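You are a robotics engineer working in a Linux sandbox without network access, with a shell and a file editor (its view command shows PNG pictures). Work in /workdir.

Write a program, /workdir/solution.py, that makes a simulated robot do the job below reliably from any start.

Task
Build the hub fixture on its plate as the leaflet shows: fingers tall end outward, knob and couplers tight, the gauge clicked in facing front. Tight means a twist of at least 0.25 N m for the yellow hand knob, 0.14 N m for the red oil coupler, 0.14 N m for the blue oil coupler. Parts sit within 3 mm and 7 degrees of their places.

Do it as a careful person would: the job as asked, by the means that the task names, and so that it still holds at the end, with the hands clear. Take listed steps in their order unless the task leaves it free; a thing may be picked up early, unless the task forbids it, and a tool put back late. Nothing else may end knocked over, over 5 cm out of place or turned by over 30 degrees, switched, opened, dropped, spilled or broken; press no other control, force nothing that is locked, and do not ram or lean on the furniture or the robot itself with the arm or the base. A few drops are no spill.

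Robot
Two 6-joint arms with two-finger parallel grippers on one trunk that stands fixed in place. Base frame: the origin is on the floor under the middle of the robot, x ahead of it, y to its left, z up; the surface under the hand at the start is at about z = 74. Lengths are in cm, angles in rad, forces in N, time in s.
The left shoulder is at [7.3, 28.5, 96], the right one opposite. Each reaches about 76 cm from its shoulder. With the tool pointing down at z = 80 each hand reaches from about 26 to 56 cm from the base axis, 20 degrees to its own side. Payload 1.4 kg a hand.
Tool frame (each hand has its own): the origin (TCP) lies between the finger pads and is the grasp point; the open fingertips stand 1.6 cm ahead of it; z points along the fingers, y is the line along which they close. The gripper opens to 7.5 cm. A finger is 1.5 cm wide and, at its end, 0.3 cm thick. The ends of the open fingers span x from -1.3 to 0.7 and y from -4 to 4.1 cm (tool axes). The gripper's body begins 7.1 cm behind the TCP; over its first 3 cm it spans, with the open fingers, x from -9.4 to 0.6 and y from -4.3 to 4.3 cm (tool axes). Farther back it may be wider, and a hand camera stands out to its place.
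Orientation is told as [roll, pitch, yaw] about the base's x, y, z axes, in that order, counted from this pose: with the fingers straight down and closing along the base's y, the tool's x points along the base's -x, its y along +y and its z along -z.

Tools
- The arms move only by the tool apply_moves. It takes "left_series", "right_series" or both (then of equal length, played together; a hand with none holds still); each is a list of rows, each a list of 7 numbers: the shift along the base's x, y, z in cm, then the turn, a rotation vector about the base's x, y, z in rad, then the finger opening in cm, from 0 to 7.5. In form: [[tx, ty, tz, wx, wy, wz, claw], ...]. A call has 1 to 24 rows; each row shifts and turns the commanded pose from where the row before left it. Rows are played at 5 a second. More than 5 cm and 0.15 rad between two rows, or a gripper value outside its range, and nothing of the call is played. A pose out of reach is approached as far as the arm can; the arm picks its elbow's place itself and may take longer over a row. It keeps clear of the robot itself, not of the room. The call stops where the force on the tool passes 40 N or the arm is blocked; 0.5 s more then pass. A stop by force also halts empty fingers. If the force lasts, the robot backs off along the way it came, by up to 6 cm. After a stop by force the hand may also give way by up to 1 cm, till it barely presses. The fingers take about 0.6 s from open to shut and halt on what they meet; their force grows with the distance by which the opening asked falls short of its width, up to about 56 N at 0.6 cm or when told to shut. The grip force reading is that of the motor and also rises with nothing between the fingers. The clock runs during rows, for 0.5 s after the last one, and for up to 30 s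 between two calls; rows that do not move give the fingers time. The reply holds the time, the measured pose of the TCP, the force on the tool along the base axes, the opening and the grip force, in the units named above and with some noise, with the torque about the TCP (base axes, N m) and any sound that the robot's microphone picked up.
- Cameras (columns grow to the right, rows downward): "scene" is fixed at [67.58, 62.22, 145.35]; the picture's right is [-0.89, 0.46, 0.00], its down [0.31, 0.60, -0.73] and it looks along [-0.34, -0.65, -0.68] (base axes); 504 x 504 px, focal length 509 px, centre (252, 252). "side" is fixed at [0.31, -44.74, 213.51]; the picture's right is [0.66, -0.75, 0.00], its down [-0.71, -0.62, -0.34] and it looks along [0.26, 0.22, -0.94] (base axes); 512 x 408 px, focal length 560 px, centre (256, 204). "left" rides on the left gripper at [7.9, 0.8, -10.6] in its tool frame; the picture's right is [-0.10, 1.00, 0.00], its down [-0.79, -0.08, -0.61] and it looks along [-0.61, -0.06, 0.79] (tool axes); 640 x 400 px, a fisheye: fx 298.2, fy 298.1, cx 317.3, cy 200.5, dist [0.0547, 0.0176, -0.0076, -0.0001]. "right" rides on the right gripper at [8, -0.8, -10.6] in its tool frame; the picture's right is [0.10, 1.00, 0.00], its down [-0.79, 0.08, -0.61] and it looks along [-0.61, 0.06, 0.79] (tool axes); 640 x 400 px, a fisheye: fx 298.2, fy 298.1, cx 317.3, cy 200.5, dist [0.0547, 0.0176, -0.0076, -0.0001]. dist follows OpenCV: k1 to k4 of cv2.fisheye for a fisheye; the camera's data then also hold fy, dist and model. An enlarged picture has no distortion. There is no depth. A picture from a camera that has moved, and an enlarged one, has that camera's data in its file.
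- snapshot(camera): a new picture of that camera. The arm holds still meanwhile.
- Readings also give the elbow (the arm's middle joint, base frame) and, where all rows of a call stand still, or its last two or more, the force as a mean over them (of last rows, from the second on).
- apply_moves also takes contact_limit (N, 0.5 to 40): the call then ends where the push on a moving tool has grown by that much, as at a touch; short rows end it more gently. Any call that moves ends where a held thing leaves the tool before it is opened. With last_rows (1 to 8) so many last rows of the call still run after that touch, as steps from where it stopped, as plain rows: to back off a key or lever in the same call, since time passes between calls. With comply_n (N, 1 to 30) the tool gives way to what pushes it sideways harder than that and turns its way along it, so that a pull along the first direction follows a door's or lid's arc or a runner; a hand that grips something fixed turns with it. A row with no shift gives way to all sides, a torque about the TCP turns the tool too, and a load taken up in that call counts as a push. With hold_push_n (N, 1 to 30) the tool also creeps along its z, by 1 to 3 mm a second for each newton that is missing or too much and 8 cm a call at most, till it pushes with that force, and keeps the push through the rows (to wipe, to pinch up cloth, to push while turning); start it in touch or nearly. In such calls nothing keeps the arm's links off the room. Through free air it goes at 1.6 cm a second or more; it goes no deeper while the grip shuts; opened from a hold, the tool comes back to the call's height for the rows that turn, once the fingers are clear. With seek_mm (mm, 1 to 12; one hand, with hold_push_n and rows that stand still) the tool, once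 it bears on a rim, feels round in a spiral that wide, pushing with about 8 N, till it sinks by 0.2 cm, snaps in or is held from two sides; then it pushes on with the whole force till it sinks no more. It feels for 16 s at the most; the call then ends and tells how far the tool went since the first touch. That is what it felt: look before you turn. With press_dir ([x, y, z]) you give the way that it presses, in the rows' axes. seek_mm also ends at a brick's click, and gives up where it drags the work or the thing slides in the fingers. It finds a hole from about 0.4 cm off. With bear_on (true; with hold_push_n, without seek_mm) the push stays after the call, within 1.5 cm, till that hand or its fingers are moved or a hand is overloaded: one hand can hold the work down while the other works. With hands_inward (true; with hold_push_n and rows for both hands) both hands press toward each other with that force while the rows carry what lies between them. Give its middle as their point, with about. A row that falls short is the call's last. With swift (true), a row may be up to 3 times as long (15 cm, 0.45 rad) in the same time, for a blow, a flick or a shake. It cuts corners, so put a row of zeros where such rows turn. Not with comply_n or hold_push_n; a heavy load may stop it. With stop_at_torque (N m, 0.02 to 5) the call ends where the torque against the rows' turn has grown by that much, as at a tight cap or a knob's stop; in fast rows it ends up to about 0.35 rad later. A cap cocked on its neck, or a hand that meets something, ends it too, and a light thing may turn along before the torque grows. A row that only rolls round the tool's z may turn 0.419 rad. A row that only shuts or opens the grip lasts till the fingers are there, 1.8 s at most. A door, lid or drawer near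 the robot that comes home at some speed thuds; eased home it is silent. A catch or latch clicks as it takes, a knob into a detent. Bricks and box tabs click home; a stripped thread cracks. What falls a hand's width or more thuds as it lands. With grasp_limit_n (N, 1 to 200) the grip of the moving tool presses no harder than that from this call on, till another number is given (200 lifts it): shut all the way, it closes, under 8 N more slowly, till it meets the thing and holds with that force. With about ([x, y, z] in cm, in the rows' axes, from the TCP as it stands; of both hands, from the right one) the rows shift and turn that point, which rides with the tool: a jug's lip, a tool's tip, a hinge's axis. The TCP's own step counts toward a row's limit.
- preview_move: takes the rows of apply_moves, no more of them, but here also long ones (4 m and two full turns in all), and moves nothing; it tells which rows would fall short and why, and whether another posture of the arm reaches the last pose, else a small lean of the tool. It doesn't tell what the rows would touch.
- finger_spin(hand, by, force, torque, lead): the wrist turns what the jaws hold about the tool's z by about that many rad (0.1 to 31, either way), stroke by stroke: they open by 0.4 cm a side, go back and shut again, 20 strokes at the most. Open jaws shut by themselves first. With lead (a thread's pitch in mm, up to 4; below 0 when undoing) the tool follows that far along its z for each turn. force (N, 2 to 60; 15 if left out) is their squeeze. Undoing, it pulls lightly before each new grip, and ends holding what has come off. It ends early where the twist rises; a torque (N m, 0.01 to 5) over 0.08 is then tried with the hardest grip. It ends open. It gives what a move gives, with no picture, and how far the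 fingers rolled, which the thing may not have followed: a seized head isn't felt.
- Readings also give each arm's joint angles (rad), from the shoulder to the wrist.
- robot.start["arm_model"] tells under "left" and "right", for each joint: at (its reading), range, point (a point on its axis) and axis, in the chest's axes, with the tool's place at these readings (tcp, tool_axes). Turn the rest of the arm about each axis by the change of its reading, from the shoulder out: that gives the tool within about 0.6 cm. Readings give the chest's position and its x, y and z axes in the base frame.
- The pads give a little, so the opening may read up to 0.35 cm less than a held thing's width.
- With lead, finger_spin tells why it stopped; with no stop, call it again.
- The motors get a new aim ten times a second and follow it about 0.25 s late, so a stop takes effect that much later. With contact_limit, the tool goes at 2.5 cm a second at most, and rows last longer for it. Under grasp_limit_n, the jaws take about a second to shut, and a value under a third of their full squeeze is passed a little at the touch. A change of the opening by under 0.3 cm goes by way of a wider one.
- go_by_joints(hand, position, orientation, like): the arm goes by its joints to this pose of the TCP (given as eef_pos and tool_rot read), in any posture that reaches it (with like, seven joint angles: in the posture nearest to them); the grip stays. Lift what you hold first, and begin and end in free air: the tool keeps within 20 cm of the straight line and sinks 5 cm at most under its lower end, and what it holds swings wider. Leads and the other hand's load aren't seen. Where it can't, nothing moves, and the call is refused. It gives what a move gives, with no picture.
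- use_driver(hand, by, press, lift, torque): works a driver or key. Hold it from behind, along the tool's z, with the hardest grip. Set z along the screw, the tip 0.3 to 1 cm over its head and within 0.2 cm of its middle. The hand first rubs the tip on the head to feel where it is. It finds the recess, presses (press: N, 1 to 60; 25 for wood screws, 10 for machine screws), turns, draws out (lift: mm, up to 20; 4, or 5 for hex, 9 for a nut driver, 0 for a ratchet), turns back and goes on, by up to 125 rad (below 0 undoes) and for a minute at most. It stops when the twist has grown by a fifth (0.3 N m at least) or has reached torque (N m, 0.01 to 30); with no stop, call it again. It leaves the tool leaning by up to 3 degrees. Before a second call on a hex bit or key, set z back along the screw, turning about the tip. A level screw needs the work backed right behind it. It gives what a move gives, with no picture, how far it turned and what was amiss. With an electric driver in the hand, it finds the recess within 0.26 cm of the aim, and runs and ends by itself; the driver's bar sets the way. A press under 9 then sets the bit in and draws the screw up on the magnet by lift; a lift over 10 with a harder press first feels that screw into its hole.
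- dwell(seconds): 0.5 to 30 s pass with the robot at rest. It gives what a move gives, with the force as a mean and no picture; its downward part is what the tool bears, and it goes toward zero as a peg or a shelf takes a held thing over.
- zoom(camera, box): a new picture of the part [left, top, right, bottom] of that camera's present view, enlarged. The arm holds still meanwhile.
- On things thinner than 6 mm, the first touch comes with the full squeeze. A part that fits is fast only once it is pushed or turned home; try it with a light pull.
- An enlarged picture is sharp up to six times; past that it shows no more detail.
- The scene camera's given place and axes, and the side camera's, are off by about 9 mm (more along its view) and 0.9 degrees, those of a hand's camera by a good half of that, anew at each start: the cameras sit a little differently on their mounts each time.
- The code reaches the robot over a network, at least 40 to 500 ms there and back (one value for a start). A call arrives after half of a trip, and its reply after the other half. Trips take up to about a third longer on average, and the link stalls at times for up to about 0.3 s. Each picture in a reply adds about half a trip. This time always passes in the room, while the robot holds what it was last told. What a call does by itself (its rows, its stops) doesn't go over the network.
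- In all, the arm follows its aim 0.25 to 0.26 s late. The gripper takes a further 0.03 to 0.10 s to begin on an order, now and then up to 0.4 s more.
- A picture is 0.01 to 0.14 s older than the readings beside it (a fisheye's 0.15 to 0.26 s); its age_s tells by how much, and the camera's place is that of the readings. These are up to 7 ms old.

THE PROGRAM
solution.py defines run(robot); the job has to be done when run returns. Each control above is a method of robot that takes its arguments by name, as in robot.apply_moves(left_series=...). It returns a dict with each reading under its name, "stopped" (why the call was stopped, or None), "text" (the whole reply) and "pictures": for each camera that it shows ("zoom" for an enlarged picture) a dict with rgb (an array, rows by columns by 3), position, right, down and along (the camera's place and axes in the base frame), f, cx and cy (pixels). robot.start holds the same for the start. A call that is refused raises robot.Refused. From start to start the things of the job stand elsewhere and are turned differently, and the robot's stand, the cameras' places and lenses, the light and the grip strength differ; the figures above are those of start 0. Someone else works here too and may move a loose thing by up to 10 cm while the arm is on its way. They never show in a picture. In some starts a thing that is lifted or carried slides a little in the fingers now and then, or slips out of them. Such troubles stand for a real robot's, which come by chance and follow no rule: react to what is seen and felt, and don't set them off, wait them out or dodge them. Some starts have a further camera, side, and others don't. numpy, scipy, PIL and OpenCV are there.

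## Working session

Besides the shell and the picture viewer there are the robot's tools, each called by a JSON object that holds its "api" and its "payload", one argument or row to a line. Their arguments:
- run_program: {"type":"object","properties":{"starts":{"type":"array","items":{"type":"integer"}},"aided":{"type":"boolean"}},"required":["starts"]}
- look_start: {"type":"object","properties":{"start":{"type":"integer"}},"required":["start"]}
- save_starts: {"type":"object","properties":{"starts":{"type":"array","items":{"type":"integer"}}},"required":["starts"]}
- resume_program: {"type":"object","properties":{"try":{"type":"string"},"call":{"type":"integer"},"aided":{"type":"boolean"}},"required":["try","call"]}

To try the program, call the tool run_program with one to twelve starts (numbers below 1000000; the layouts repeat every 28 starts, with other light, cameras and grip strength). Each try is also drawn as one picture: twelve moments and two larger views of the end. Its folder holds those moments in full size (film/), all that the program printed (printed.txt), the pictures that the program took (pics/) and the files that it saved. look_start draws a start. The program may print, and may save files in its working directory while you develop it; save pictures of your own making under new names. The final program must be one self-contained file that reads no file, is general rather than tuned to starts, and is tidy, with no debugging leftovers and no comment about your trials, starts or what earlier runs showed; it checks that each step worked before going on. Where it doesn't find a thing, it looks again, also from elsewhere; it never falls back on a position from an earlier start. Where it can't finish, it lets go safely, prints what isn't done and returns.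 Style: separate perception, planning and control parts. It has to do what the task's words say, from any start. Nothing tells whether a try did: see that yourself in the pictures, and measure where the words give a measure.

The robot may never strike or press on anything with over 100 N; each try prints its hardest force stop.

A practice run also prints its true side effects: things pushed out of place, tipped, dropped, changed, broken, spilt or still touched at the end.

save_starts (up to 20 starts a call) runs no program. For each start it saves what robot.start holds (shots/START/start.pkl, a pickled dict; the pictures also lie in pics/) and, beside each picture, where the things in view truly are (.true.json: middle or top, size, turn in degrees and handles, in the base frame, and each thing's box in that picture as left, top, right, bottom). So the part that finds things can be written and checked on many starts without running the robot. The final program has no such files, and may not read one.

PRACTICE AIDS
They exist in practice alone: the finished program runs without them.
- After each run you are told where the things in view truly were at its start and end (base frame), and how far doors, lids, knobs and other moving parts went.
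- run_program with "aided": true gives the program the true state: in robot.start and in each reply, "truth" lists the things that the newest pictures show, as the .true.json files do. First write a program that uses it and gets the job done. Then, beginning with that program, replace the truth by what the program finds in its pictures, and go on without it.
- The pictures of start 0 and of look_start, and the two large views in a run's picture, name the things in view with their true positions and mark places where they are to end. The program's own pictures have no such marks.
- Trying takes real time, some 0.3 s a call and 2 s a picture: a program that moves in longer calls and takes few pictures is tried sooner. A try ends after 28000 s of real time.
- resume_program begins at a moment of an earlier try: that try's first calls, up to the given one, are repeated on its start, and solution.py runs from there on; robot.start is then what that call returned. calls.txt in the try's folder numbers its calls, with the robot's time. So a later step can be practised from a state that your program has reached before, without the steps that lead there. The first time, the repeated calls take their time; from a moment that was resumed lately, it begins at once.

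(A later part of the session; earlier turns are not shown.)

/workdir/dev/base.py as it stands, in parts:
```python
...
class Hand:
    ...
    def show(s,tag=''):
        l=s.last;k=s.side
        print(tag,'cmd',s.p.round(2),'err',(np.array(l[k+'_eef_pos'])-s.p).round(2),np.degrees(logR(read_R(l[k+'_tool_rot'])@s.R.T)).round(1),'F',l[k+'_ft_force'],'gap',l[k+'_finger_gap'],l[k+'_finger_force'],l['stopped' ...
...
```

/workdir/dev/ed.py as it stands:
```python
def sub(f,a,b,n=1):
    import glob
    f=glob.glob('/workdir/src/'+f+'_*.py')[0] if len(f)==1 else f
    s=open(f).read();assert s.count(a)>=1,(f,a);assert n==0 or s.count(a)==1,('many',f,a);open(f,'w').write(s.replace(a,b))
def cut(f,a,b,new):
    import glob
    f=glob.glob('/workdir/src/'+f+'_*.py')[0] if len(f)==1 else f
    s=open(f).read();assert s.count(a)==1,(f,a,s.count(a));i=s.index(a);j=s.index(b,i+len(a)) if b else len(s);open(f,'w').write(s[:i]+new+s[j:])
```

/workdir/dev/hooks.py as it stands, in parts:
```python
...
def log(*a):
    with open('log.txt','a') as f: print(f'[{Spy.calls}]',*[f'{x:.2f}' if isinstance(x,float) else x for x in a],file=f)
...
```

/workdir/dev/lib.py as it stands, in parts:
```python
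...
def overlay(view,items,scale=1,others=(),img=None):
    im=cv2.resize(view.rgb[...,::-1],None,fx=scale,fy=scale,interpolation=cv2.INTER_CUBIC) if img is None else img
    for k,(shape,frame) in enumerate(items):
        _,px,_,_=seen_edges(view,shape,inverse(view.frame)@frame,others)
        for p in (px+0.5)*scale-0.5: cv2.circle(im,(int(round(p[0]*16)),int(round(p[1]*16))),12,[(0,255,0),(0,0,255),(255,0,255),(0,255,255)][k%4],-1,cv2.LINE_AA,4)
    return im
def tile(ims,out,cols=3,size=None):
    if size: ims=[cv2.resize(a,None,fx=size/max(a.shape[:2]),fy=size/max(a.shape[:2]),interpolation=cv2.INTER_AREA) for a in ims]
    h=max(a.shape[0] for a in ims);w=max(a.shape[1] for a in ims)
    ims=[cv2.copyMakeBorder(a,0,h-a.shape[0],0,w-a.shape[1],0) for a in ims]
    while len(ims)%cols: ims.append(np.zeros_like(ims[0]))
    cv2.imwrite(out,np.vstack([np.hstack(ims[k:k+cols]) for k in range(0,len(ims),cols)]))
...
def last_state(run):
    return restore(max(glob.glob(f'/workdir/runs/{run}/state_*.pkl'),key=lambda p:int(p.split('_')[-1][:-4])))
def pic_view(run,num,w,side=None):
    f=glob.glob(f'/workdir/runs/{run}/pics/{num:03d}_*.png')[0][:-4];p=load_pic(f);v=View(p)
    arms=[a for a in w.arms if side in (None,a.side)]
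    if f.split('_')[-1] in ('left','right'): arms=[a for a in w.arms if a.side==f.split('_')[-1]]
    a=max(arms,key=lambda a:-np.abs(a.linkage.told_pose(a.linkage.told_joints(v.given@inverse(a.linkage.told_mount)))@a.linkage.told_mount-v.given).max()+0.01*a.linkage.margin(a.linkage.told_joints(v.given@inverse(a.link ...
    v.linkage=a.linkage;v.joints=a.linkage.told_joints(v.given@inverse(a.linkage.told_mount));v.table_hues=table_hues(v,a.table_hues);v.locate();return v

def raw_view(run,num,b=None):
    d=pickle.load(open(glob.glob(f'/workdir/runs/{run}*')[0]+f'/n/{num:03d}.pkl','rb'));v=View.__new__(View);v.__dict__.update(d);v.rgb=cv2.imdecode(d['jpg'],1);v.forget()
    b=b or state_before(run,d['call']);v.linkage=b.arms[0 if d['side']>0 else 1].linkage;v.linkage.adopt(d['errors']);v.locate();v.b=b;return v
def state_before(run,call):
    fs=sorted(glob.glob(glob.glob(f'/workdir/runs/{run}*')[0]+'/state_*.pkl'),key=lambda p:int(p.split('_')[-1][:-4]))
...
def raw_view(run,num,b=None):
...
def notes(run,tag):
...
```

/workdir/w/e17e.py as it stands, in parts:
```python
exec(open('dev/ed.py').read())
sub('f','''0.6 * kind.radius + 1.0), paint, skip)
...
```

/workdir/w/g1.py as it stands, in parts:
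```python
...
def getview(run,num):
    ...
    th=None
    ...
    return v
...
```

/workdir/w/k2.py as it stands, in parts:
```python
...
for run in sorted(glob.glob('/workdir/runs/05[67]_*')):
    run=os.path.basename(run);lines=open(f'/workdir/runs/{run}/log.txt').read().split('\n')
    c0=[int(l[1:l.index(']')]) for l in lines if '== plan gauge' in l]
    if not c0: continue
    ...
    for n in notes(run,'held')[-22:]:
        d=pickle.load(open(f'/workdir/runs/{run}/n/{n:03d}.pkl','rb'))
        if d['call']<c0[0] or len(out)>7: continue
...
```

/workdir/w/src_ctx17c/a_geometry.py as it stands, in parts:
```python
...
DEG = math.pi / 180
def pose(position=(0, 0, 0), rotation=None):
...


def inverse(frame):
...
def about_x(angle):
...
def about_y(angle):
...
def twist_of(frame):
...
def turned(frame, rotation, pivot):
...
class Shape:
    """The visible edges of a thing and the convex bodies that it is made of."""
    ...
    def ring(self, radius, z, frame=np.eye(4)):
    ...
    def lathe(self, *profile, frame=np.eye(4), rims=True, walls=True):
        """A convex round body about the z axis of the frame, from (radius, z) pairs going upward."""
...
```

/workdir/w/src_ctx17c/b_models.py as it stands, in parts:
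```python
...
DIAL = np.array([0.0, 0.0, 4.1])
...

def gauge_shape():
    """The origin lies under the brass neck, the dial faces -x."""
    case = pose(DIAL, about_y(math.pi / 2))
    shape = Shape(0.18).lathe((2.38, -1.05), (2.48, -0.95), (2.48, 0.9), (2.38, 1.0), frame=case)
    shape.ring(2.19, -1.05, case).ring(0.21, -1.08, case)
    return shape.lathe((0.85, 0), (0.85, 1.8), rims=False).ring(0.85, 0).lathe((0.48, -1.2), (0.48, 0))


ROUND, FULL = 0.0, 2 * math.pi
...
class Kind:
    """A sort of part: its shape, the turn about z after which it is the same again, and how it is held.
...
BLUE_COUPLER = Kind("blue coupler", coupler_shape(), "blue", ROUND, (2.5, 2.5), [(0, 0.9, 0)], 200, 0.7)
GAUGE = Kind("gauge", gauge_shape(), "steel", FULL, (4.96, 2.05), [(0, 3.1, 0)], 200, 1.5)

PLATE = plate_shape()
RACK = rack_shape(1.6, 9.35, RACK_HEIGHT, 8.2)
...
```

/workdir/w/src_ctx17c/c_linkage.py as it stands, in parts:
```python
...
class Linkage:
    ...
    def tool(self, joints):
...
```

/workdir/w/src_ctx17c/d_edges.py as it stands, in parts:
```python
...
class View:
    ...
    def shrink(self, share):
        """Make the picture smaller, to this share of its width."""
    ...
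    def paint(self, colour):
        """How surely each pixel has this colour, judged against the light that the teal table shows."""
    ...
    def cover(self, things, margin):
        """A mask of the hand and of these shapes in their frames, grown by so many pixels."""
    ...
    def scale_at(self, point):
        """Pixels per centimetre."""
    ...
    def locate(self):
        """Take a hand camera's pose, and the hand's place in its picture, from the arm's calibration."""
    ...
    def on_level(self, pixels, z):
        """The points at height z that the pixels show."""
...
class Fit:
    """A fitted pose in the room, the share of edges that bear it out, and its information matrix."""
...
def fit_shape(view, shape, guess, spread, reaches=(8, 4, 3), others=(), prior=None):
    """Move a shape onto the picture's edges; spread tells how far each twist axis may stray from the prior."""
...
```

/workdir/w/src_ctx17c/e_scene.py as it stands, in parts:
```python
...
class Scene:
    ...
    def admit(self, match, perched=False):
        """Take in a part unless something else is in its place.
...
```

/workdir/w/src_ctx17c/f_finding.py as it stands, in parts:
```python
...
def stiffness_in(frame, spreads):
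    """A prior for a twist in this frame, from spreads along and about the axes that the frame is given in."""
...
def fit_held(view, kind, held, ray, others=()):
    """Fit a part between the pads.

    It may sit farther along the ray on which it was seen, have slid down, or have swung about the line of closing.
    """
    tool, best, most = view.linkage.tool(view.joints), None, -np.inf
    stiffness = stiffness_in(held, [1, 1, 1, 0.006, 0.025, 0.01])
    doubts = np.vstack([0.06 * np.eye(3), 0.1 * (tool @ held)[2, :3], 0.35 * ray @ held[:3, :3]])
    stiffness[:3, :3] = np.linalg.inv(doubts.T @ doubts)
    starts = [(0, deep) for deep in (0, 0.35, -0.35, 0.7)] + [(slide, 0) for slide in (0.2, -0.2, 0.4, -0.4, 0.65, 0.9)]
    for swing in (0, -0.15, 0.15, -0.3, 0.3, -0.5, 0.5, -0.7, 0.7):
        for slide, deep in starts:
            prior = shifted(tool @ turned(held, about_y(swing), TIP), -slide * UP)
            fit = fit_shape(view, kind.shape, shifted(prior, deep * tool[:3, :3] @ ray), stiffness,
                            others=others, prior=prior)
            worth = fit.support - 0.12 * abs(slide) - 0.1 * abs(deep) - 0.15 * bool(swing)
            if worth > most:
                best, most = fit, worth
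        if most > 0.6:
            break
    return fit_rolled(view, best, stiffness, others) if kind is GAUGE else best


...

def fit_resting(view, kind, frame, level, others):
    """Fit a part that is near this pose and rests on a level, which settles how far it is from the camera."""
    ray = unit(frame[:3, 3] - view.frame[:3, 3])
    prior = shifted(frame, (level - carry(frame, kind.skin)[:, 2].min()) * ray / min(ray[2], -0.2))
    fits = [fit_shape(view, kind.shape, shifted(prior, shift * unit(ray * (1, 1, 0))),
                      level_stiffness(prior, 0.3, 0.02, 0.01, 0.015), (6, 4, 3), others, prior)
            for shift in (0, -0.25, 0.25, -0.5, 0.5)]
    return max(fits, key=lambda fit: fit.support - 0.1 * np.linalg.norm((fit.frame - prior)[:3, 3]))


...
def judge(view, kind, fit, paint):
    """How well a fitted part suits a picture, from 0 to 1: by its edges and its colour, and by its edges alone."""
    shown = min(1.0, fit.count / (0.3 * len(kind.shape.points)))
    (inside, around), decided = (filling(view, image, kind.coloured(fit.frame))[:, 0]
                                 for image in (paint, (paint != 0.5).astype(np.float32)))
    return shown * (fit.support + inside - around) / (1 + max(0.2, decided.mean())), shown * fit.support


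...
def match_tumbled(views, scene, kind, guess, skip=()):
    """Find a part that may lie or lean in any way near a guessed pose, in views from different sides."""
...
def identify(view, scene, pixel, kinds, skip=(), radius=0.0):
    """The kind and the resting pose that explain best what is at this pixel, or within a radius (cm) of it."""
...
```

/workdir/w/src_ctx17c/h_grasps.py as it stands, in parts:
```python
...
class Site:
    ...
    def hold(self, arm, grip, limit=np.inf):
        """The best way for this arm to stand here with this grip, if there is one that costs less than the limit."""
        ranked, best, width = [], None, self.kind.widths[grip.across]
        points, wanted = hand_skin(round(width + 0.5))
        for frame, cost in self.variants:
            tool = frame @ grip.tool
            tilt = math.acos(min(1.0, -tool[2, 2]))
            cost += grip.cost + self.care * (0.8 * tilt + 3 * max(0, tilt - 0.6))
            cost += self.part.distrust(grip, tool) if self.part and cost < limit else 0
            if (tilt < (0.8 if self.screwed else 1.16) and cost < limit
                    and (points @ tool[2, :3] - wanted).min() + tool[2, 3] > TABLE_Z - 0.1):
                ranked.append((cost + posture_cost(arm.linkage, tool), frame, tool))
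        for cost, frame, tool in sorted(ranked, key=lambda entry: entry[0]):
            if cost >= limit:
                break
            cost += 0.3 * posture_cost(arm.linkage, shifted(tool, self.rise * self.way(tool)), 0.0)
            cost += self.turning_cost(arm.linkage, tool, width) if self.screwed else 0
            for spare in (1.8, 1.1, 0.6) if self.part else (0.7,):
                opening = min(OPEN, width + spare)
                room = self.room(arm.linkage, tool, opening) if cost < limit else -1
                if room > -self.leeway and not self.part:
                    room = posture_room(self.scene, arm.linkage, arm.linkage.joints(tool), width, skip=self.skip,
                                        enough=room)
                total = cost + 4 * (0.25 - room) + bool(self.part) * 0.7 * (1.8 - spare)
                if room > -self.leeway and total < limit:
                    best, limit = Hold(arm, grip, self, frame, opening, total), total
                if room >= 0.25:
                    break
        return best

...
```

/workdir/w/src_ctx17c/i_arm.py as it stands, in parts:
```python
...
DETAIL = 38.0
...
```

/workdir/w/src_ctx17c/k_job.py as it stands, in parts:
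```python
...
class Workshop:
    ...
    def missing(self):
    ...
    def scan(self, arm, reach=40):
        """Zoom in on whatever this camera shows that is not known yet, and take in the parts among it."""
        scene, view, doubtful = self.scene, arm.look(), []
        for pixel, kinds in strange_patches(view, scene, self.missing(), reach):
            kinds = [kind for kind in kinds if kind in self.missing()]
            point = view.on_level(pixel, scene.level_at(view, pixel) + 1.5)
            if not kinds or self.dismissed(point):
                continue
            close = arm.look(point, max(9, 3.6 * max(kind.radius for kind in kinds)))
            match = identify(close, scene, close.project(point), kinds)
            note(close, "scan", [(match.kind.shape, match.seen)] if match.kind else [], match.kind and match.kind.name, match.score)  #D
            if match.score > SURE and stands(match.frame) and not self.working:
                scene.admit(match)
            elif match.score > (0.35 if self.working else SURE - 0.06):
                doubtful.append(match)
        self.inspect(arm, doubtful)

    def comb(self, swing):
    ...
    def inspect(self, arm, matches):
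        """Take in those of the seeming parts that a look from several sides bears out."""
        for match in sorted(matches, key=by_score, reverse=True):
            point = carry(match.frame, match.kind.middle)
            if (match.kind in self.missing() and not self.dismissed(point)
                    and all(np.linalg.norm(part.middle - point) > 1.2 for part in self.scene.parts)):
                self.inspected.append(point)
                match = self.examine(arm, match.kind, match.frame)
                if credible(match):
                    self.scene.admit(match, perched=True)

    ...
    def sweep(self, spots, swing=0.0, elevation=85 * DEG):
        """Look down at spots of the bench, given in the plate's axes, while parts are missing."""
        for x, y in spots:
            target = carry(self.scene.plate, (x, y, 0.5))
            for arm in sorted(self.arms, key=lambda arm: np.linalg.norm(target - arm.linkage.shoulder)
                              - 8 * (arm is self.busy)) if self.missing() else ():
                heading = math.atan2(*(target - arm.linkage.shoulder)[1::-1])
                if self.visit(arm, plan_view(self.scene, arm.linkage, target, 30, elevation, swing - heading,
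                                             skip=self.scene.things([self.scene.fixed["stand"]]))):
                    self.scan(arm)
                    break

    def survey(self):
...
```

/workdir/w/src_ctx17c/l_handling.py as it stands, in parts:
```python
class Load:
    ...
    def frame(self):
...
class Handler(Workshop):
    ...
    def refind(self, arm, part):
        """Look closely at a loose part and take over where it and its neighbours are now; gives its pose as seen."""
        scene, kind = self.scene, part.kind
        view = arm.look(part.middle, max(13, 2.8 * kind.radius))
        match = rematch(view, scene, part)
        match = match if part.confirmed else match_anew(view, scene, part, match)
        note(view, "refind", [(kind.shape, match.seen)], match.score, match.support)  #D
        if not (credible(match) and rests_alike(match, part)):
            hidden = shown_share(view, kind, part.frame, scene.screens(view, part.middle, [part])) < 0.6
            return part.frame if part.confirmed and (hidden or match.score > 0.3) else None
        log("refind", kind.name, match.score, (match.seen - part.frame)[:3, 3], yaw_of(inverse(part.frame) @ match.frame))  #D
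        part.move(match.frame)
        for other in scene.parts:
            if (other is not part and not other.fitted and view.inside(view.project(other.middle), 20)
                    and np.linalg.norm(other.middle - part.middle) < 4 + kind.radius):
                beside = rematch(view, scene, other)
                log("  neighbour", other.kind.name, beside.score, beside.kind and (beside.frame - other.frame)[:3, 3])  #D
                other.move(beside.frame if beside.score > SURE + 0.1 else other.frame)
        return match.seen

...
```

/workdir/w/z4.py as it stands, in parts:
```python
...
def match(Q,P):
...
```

View /workdir/w/a.png

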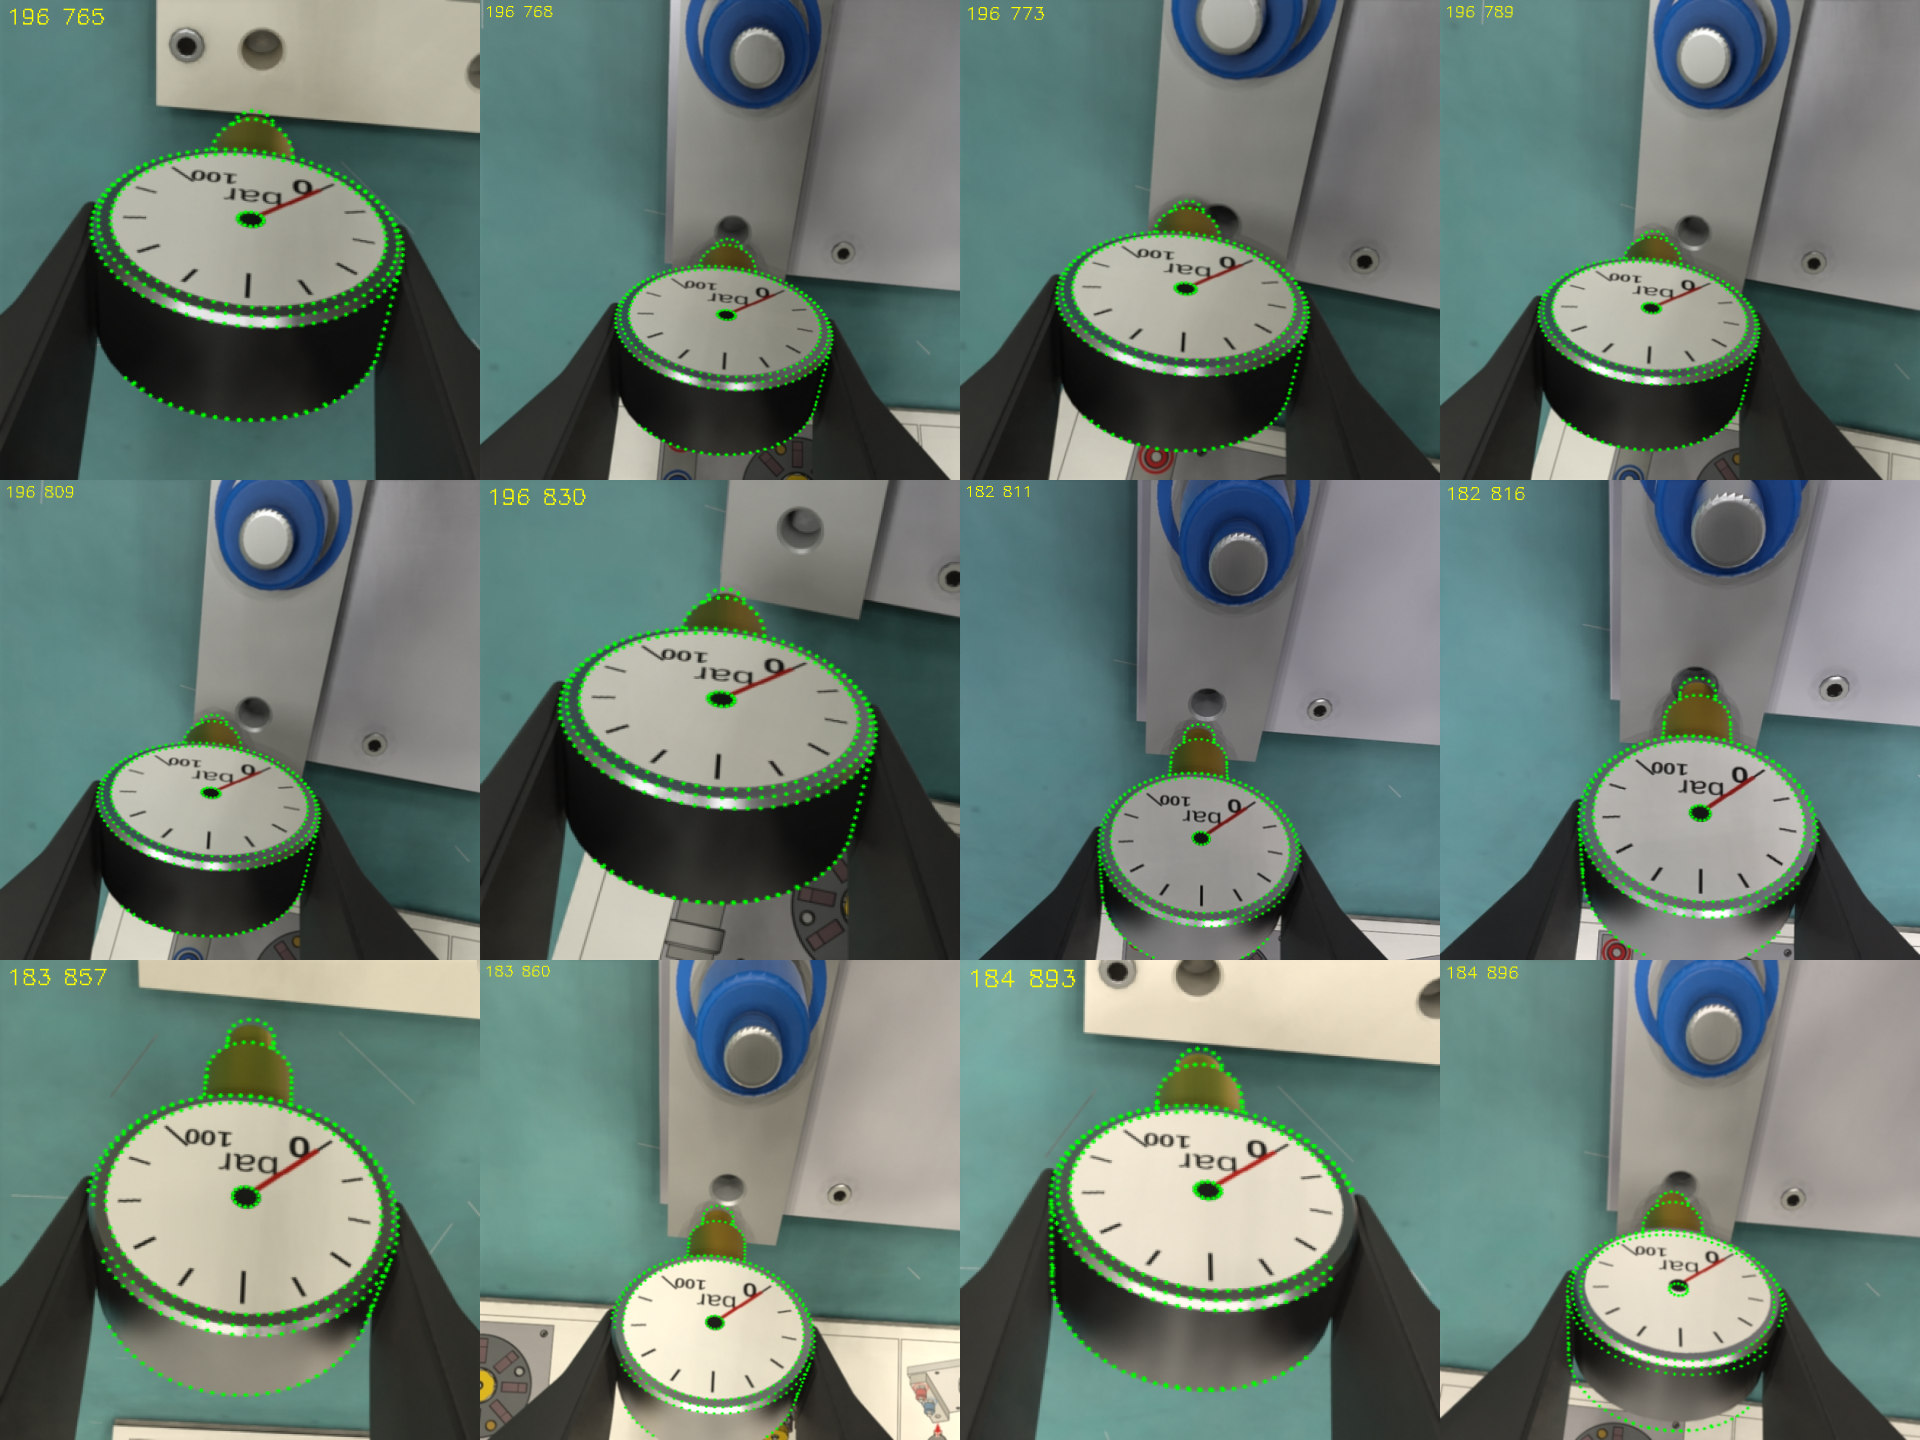

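```bash
cd /workdir/w && cat > g2.py <<'E'
__name__='x';exec(open('g1.py').read())
data=pickle.load(open('g1.pkl','rb'))
run='061_start196';v0=getview(run,768)
for n in (773,777,785,789,793,809,814,826,833):
    v=getview(run,n);d=v.frame@inverse(v0.frame)
    print(n,Rotation.from_matrix(d[:3,:3]).as_rotvec()/DEG,(v.linkage.tool(0)-v0.linkage.tool(0))[:3,3])
def brass(v,frame):
    whole,case=(v.cover([(s,frame)],0) for s in (GAUGE.shape,CASE))
    return (v.paint('yellow')[whole&~case]-0.5).sum()/v.scale_at(frame[:3,3])**2
CASE=Shape(1.0);CASE.solids=GAUGE.shape.solids[:1]
for run,n,fr in data[:8]+data[18:20]+data[30:32]:
    v=getview(run,n);held=inverse(v.linkage.tool(0))@fr
    st=stiffness_in(held,[0.1,0.1,0.3,0.006,0.025,0.01]);o=[];o2=[]
    for deg in (-14,-11,-8,-6,-4,-2,0,2,4,6,8,11,14):
        f=fit_shape(v,GAUGE.shape,fr@turned(pose(),about_x(deg*DEG),DIAL),st,(6,4,3));o.append(f'{f.support:.2f}');o2.append(f'{brass(v,f.frame):.2f}')
    print(run[-3:],n,' '.join(o),' | ',' '.join(o2))
E
timeout 550 python g2.py
```

```text
773 [-10.776   0.368  -0.027] [-0.216  0.423 -1.387]
777 [-10.744   0.191  -0.289] [-0.143  0.333 -1.368]
785 [-10.71    0.332  -0.504] [-0.107  0.436 -1.366]
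789 [-10.641  -0.119  -0.893] [-0.234  0.277  0.044]
793 [-11.044   0.446  -0.329] [-0.149  0.45  -1.381]
809 [-10.426  -0.359  -0.648] [-0.232  0.265  0.214]
814 [-11.004  -0.088  -0.412] [ 0.138  0.462 -1.332]
826 [-11.301   0.175  -0.752] [ 0.012  0.405 -1.352]
833 [-10.901   1.344 -16.481] [ -3.775 -15.636  -4.367]
196 765 0.85 0.83 0.83 0.83 0.84 0.85 0.87 0.84 0.85 0.86 0.85 0.84 0.83  |  -0.35 -0.22 -0.07 0.04 0.16 0.29 0.38 0.32 0.21 0.07 -0.04 -0.18 -0.33
196 768 0.79 0.81 0.80 0.83 0.82 0.83 0.82 0.81 0.82 0.82 0.80 0.81 0.81  |  -0.36 -0.24 -0.08 0.03 0.13 0.25 0.32 0.27 0.18 0.05 -0.05 -0.20 -0.33
196 773 0.79 0.78 0.80 0.79 0.82 0.79 0.83 0.80 0.80 0.79 0.79 0.79 0.78  |  -0.37 -0.23 -0.08 0.03 0.15 0.25 0.35 0.30 0.19 0.07 -0.04 -0.18 -0.31
196 789 0.82 0.82 0.84 0.82 0.83 0.84 0.85 0.84 0.83 0.85 0.84 0.83 0.82  |  -0.38 -0.24 -0.10 0.01 0.13 0.24 0.33 0.29 0.17 0.08 -0.04 -0.19 -0.32
196 809 0.82 0.84 0.85 0.84 0.85 0.85 0.86 0.86 0.84 0.86 0.83 0.84 0.85  |  -0.38 -0.25 -0.10 -0.00 0.13 0.24 0.33 0.29 0.17 0.06 -0.04 -0.20 -0.33
196 830 0.77 0.78 0.77 0.79 0.79 0.78 0.79 0.79 0.79 0.79 0.78 0.80 0.79  |  -0.37 -0.24 -0.08 0.02 0.14 0.26 0.35 0.29 0.17 0.05 -0.05 -0.19 -0.33
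182 811 0.86 0.85 0.85 0.86 0.85 0.85 0.91 0.86 0.86 0.87 0.85 0.85 0.84  |  -0.49 -0.25 0.05 0.27 0.50 0.72 0.84 0.64 0.42 0.20 -0.02 -0.29 -0.51
182 816 0.80 0.82 0.81 0.84 0.84 0.84 0.89 0.84 0.83 0.82 0.80 0.85 0.83  |  -0.49 -0.26 0.05 0.27 0.48 0.73 0.87 0.65 0.43 0.21 -0.01 -0.27 -0.50
188 769 0.83 0.82 0.81 0.84 0.83 0.84 0.91 0.83 0.81 0.83 0.82 0.83 0.82  |  -0.55 -0.27 0.10 0.38 0.65 0.95 1.14 0.90 0.63 0.35 0.09 -0.27 -0.53
188 772 0.81 0.81 0.81 0.81 0.81 0.81 0.87 0.81 0.80 0.81 0.80 0.79 0.82  |  -0.56 -0.27 0.11 0.38 0.64 0.93 1.10 0.87 0.58 0.32 0.06 -0.28 -0.55
197 793 0.78 0.81 0.80 0.79 0.84 0.86 0.86 0.82 0.79 0.80 0.79 0.79 0.79  |  -0.35 -0.22 -0.06 0.05 0.16 0.27 0.35 0.27 0.16 0.05 -0.05 -0.18 -0.30
197 796 0.75 0.76 0.78 0.77 0.77 0.79 0.76 0.80 0.77 0.80 0.77 0.78 0.78  |  -0.36 -0.23 -0.07 0.04 0.15 0.26 0.33 0.24 0.14 0.03 -0.07 -0.20 -0.32
```

```bash
cd /workdir && cp -r src w/src_ctx18a && grep -n "^class Shape" -A30 src/a_geometry.py | head -60; grep -n "def add" -A14 src/a_geometry.py; cat > w/e18a.py <<'E'
exec(open('dev/ed.py').read())
sub('h','tilt = math.acos(min(1.0, -tool[2, 2]))','tilt = math.acos(min(1.0, max(-1.0, -tool[2, 2])))')
sub('b','''def gauge_shape():
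    """The origin lies under the brass neck, the dial faces -x."""
    case = pose(DIAL, about_y(math.pi / 2))
    shape = Shape(0.18).lathe((2.38, -1.05), (2.48, -0.95), (2.48, 0.9), (2.38, 1.0), frame=case)
    shape.ring(2.19, -1.05, case).ring(0.21, -1.08, case)
    return shape.lathe((0.85, 0), (0.85, 1.8), rims=False).ring(0.85, 0).lathe((0.48, -1.2), (0.48, 0))
''','''def case_shape():
    """The gauge without its stem; the dial faces -x."""
    frame = pose(DIAL, about_y(math.pi / 2))
    shape = Shape(0.18).lathe((2.38, -1.05), (2.48, -0.95), (2.48, 0.9), (2.38, 1.0), frame=frame)
    return shape.ring(2.19, -1.05, frame).ring(0.21, -1.08, frame)


def gauge_shape():
    """The origin lies under the brass neck."""
    return case_shape().lathe((0.85, 0), (0.85, 1.8), rims=False).ring(0.85, 0).lathe((0.48, -1.2), (0.48, 0))
''')
sub('b','''GAUGE = Kind("gauge", gauge_shape(), "steel", FULL, (4.96, 2.05), [(0, 3.1, 0)], 200, 1.5)
''','''GAUGE = Kind("gauge", gauge_shape(), "steel", FULL, (4.96, 2.05), [(0, 3.1, 0)], 200, 1.5)
GAUGE_CASE = case_shape()
''')
cut('f','''    return fit_rolled(view, best, stiffness, others) if kind''','''def fit_resting(''','''    return fit_rolled(view, best) if kind is GAUGE else best


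def stem_evidence(view, frames):
    """For each pose of the gauge, by how many cm2 the picture is more yellow than not where its stem would show."""
    yellow = 2 * view.paint("yellow") - 1
    areas = [yellow[view.cover([(GAUGE.shape, frame)], 0) & ~view.cover([(GAUGE_CASE, frame)], 0)].sum()
             for frame in frames]
    return np.array(areas) / view.scale_at(frames[0][:3, 3]) ** 2


def fit_rolled(view, fit):
    """The gauge's round case may have rolled between the pads; only its brass stem tells by how much."""
    frames = [fit.frame @ turned(pose(), about_x(degrees * DEG), DIAL) for degrees in sorted(range(-20, 21), key=abs)]
    evidence = stem_evidence(view, frames)
    rolled = evidence.max() > max(0.3, evidence[0] + 0.15)
    return Fit(frames[evidence.argmax()], fit.support, fit.count) if rolled else fit


''')
sub('f','''    return shown * (fit.support + inside - around) / (1 + max(0.2, decided.mean())), shown * fit.support
''','''    stem = 0.04 * stem_evidence(view, [fit.frame])[0] if kind is GAUGE else 0.0
    return shown * ((fit.support + inside - around) / (1 + max(0.2, decided.mean())) + stem), shown * fit.support
''')
sub('k','''        """Zoom in on whatever this camera shows that is not known yet, and take in the parts among it."""''','''        """Zoom in on what this camera shows that is not known yet; takes in plain parts and gives doubtful ones."""''')
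sub('k','''        self.inspect(arm, doubtful)
''','''        return doubtful
''')
sub('k','''self.scene.admit(match, perched=True)''','''self.scene.admit(match, perched=self.working)''')
sub('k','''        """Look down at spots of the bench, given in the plate's axes, while parts are missing."""
''','''        """Look down at spots of the bench, given in the plate's axes, while parts are missing.

        Before the work, doubtful parts wait until the last spot, since they may be pieces of ones yet to be found.
        """
        doubts = []
''')
sub('k','''                    self.scan(arm)
                    break
''','''                    doubts.append((arm, self.scan(arm)))
                    break
            while doubts and (self.working or (x, y) == spots[-1]):
                self.inspect(*doubts.pop())
''')
sub('l','''            return part.frame if part.confirmed and (hidden or match.score > 0.3) else None''','''            return part.frame if part.confirmed and (hidden or match.score > 0.3 or len(part.blocked) > 1) else None''')
E
python w/e18a.py; diff -r src w/src_ctx18a | grep -c '^[<>]'
```

```text
152:class Shape:
153-    """The visible edges of a thing and the convex bodies that it is made of."""
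154-
155-    def __init__(self, spacing):
156-        self.spacing = spacing
157-        self.points, self.tangents = np.zeros((0, 3)), np.zeros((0, 3))
158-        self.walls, self.solids = [], []
159-
160-    def count(self, length):
161-        return max(2, round(length / self.spacing))
162-
163-    def line(self, start, end):
164-        start, end = np.asarray(start, float), np.asarray(end, float)
165-        count = self.count(np.linalg.norm(end - start))
166-        shares = (np.arange(count)[:, None] + 1) / (count + 1)
167-        self.points = np.vstack([self.points, start + shares * (end - start)])
168-        self.tangents = np.vstack([self.tangents, np.tile(unit(end - start), (count, 1))])
169-        return self
170-
171-    def loop(self, corners):
172-        for start, end in zip(corners, np.roll(corners, 1, axis=0)):
173-            self.line(start, end)
174-        return self
175-
176-    def ring(self, radius, z, frame=np.eye(4)):
177-        angles = np.linspace(0, 2 * math.pi, max(14, self.count(6.3 * radius)), endpoint=False)
178-        cos, sin = np.cos(angles), np.sin(angles)
179-        self.points = np.vstack([self.points, carry(frame, np.c_[radius * cos, radius * sin, z + 0 * cos])])
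180-        self.tangents = np.vstack([self.tangents, np.c_[-sin, cos, 0 * cos] @ frame[:3, :3].T])
181-        return self
182-
210:    def add(self, shape, frame):
211-        """Take in another shape that stands in this frame."""
212-        self.points = np.vstack([self.points, carry(frame, shape.points)])
213-        self.tangents = np.vstack([self.tangents, shape.tangents @ frame[:3, :3].T])
214-        self.walls += [(frame @ wall[0], *wall[1:]) for wall in shape.walls]
215-        self.solids += [Solid(carry(frame, solid.corners)) for solid in shape.solids]
216-        return self
217-
218-    def edges(self, eye):
219-        """Points and directions of the edges and outlines, and which of them the eye sees."""
220-        points, tangents = [self.points], [self.tangents]
221-        for frame, radii, heights, taper in self.walls:
222-            x, y, z = carry(inverse(frame), eye)
223-            touch = (radii[0] + taper * (z - heights[0])) / max(math.hypot(x, y), 1e-6)
224-            for sign in (1, -1):
61
```

{"api": "save_starts", "payload": {
  "starts": [202,196]
}}

```text
shots/202: start.pkl, pics/000_scene.true.json, pics/000_right.true.json, pics/000_left.true.json, pics/000_side.true.json
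shots/196: start.pkl, pics/000_scene.true.json, pics/000_right.true.json, pics/000_left.true.json, pics/000_side.true.json
```

```bash
cd /workdir && (timeout 280 python dev/replay.py 061_start202 202 2>&1 | tail -2 | cut -c1-300) & cd /workdir && (timeout 280 python dev/replay.py 061_start196 196 2>&1 | tail -2| cut -c1-300); wait; cd /workdir/w && cat > g3.py <<'E'
__name__='x';exec(open('g1.py').read())
data=pickle.load(open('g1.pkl','rb'))
for run,n,fr in data:
    v=getview(run,n);o=[];t=time.time()
    for deg in (0,11,-6):
        r=fit_rolled(v,Fit(fr@turned(pose(),about_x(deg*DEG),DIAL),0.8,300));o.append(f"{twist_of(inverse(fr)@r.frame)[3]/DEG:.0f}")
    print(run[-3:],n,*o,f'{(time.time()-t)/3:.2f}s',end=' | ')
print()
for run in sorted(glob.glob('/workdir/runs/05[467]_*')):
    run=os.path.basename(run);lines=open(f'/workdir/runs/{run}/log.txt').read().split('\n')
    c0=[int(l[1:l.index(']')]) for l in lines if '== plan gauge' in l]
    if not c0: continue
    b=state_before(run,c0[0]+1);out=[]
    for n in notes(run,'held')[-22:]:
        d=pickle.load(open(f'/workdir/runs/{run}/n/{n:03d}.pkl','rb'))
        if d['call']<c0[0] or len(out)>11: continue
        v=raw_view(run,n,b);fr=d['frames'][0]
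        r=fit_rolled(v,Fit(fr))
        out.append(f"{d['call']}: {twist_of(inverse(fr)@r.frame)[3]/DEG:.0f} {stem_evidence(v,[fr,r.frame]).round(1)}")
    print(run,' | '.join(out),flush=True)
E
timeout 280 python g3.py
```

```text
next picture /workdir/runs/061_start202/pics/072_zoom
[('red coupler', [22.6, -30.3, 77.4], 0), ('blue coupler', [22.6, -36.4, 77.4], 0), ('gauge', [22.5, -42.5, 78.7], 0), ('knob', [41.8, 22.3, 74.9], 0), ('body', [42.1, 7.1, 75.6], 0), ('dowel', [46.7, -12.8, 75.4], 0)]
next picture /workdir/runs/061_start196/pics/100_zoom
[('red coupler', [27.6, -30.5, 77.4], 0), ('blue coupler', [27.6, -36.6, 77.4], 0), ('gauge', [27.6, -42.7, 78.7], 0), ('knob', [39.3, 22.7, 74.9], 0), ('spring', [33.0, 10.3, 75.1], 0), ('body', [48.5, 5.0, 75.6], 0), ('finger', [55.2, -23.7, 75.7], 0), ('collet', [50.3, 30.4, 75.7], 0), ('dowel', 
196 765 0 -0 -0 0.07s | 196 768 0 -0 -0 0.07s | 196 773 0 -0 -0 0.07s | 196 789 0 -0 0 0.07s | 196 809 0 0 0 0.07s | 196 830 0 -0 0 0.06s | 182 811 0 0 -0 0.07s | 182 816 0 0 0 0.07s | 183 857 0 0 0 0.06s | 183 860 0 -0 0 0.07s | 184 893 0 0 0 0.06s | 184 896 0 -0 0 0.08s | 185 724 0 0 -0 0.07s | 185 727 0 0 -0 0.08s | 186 739 0 -0 -0 0.07s | 186 742 0 1 1 0.08s | 187 935 0 0 -0 0.06s | 187 938 0 0 -0 0.05s | 188 769 0 -0 -0 0.05s | 188 772 0 -0 0 0.05s | 189 901 1 1 1 0.04s | 189 904 1 1 1 0.05s | 190 716 0 0 -0 0.04s | 190 719 0 -1 -1 0.05s | 193 1015 0 -0 -0 0.04s | 193 1018 0 0 0 0.05s | 194 804 0 -0 0 0.04s | 194 807 0 0 -0 0.05s | 195 787 0 -0 0 0.04s | 195 790 0 0 -0 0.05s | 197 793 0 0 0 0.04s | 197 796 0 -1 -1 0.05s | 198 752 0 0 0 0.07s | 198 755 0 0 -0 0.06s | 199 843 0 -1 -1 0.05s | 199 846 0 0 -0 0.06s | 200 849 0 -0 -0 0.05s | 200 852 0 -0 0 0.05s | 201 1040 0 0 0 0.05s | 201 1043 0 -0 -0 0.05s | 203 809 0 0 0 0.05s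 | 203 813 0 -0 -0 0.05s | 204 949 0 -0 0 0.05s | 204 953 0 0 -0 0.05s | 
054_start141 1144: 0 [0.6 0.6] | 1147: 0 [0.5 0.5]
054_start145 1422: 1 [2.3 2.5] | 1425: 0 [2.5 2.5]
054_start146 944: 0 [0.6 0.6] | 967: 0 [0. 0.] | 971: 0 [0. 0.]
054_start149 1571: 0 [2.8 2.8] | 1574: 0 [2.8 2.8] | 1578: 0 [2.8 2.8]
054_start153 1159: 0 [3.6 3.6] | 1162: 0 [3.3 3.3]
054_start155 1261: 0 [1.8 1.8] | 1264: 0 [1.8 1.8]
054_start156 1709: 0 [1.1 1.1] | 1741: 0 [1.1 1.1] | 1744: 0 [1.1 1.1]
054_start161 1026: 0 [3.8 3.8] | 1029: 0 [3.6 3.6]
054_start162 899: 0 [0.6 0.6] | 902: 0 [0.5 0.5]
054_start164 1029: 0 [2.3 2.3] | 1032: 0 [2.3 2.3]
054_start165 1185: 0 [2.2 2.2] | 1188: 0 [2.2 2.2]
056_start170 734: 0 [1. 1.] | 737: 0 [1. 1.]
056_start171 634: 0 [1.2 1.2] | 637: 0 [1.1 1.1]
056_start173 966: 0 [2.5 2.5] | 969: 0 [2.5 2.5]
056_start174 697: 0 [0.7 0.7] | 700: 0 [0.6 0.6] | 704: 0 [0.7 0.7]
056_start175 727: 0 [1.8 1.8] | 730: 0 [1.7 1.7]
056_start176 869: 0 [2.2 2.2] | 872: 0 [2. 2.]
056_start177 823: 0 [2.7 2.7] | 826: 0 [2.7 2.7]
056_start178 724: 0 [1.2 1.2] | 727: 0 [1.1 1.1]
056_start179 754: 0 [2.2 2.2] | 757: 0 [2.2 2.2]
056_start180 812: 0 [1.1 1.1] | 815: 0 [1.1 1.1]
056_start181 904: 1 [3.1 3.4] | 907: 1 [3.2 3.4]
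057_start172 574: 0 [2.6 2.6] | 577: 0 [2.7 2.7] | 602: 2 [2.2 2.7] | 605: 2 [2.2 2.7]
057_start173 646: 2 [2.1 2.6] | 649: 2 [1.9 2.5] | 671: 2 [2.  2.4] | 674: 2 [2.  2.5]
057_start178 563: 0 [1.2 1.2] | 566: 0 [1.1 1.1] | 591: 0 [0. 0.] | 595: 0 [0. 0.] | 602: 0 [0. 0.] | 608: 0 [0. 0.] | 615: 0 [0. 0.] | 619: 0 [0. 0.] | 638: 0 [0. 0.] | 642: 0 [0. 0.]
057_start181 646: -5 [1.9 3.3] | 649: -9 [0.3 3.5] | 653: -9 [-0.   2.8] | 657: -9 [-0.   3.1] | 661: -9 [-0.1  2.8] | 665: -9 [-0.2  2.6] | 669: -9 [0.3 3.5] | 673: -9 [0.1 3.2] | 677: -9 [0.3 3.5] | 681: -9 [-0.4  2.1] | 685: -9 [-0.2  2.7] | 689: -9 [0.2 3.5]
```

```bash
cd /workdir/w && cat > g4.py <<'E'
exec(open('../dev/lib.py').read())
new_stem=stem_evidence
ims=[]
for start,cases in ((202,[(760,(763,765,767)),(None,(826,828,831)),(836,(838,840,842)),(None,(864,866,868))]),(196,[(None,(839,841,843)),(914,(916,918,920)),(None,(939,941,943))])):
    b=last_state(f'r061_start{start}');sc=b.scene;sc.parts=[];run=f'061_start{start}'
    def V(n):
        v=pic_view(run,n,b,'right');v.gap=6;v.locate();p=v.on_level((v.width/2,v.height/2),76)
        if v.scale_at(p)>DETAIL: v.shrink(DETAIL/v.scale_at(p))
        return v
    for first,three in cases:
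        vs=[V(n) for n in three];v=V(first) if first else vs[0];items=[]
        for name,stem_evidence in (('new',new_stem),('old',lambda v,f:[0])):
            t=time.time()
            m=identify(v,sc,np.array([v.width/2,v.height/2]),[GAUGE])
            k=match_tumbled(vs,sc,GAUGE,m.frame)
            print(start,three,name,f'{m.score:.2f}',m.frame[2,:3].round(2),f'-> {k.score:.2f} {k.support:.2f}',k.frame[2].round(2),k.frame[:3,0].round(2),f'{time.time()-t:.0f}s',flush=True);items.append((GAUGE.shape,k.seen))
        ims+=[overlay(x,items[::-1]) for x in vs]
tile(ims,'a.png',6,320)
E
timeout 550 python g4.py
```

```text
202 (763, 765, 767) new 0.66 [-0.    0.93  0.37] -> 0.88 0.74 [ 0.    0.93  0.37 74.93] [ 0.04 -1.    0.  ] 26s
202 (763, 765, 767) old 0.58 [-0.    0.93  0.37] -> 0.78 0.76 [ 0.07  0.17  0.98 72.9 ] [ 0.05 -1.    0.07] 24s
202 (826, 828, 831) new 0.44 [ 1. -0. -0.] -> 0.94 0.56 [ 1.    0.    0.   75.05] [0. 0. 1.] 23s
202 (826, 828, 831) old 0.62 [ 1. -0. -0.] -> 0.73 0.56 [ 1.    0.    0.   75.05] [0. 0. 1.] 24s
202 (838, 840, 842) new 0.87 [ 1. -0.  0.] -> 0.89 0.59 [ 1.    0.    0.   75.05] [0. 0. 1.] 25s
202 (838, 840, 842) old 0.69 [ 1. -0.  0.] -> 0.73 0.59 [ 1.    0.    0.   75.05] [0. 0. 1.] 26s
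202 (864, 866, 868) new 0.30 [0.   0.93 0.37] -> 0.51 0.46 [ 0.   0.   1.  75.2] [ 0.85 -0.53  0.  ] 26s
202 (864, 866, 868) old 0.47 [0.   0.93 0.37] -> 0.49 0.46 [ 0.   0.   1.  75.2] [ 0.85 -0.53  0.  ] 26s
196 (839, 841, 843) new 0.82 [ 1. -0.  0.] -> 0.88 0.54 [ 1.    0.    0.   75.05] [ 0. -0.  1.] 26s
196 (839, 841, 843) old 0.64 [ 1. -0.  0.] -> 0.71 0.54 [ 1.    0.    0.   75.05] [ 0. -0.  1.] 24s
196 (916, 918, 920) new 0.79 [-1. -0. -0.] -> 0.87 0.59 [ 1.    0.    0.   75.05] [ 0. -0.  1.] 24s
196 (916, 918, 920) old 0.68 [ 1.  0. -0.] -> 0.75 0.62 [ 1.    0.    0.   75.05] [ 0. -0.  1.] 24s
196 (939, 941, 943) new 0.17 [ 1.  0. -0.] -> 0.27 0.19 [-0.2   0.04  0.98 73.53] [-0.65 -0.73 -0.2 ] 27s
196 (939, 941, 943) old 0.33 [ 1.  0. -0.] -> 0.30 0.19 [-0.2   0.04  0.98 73.53] [-0.65 -0.73 -0.2 ] 26s
```

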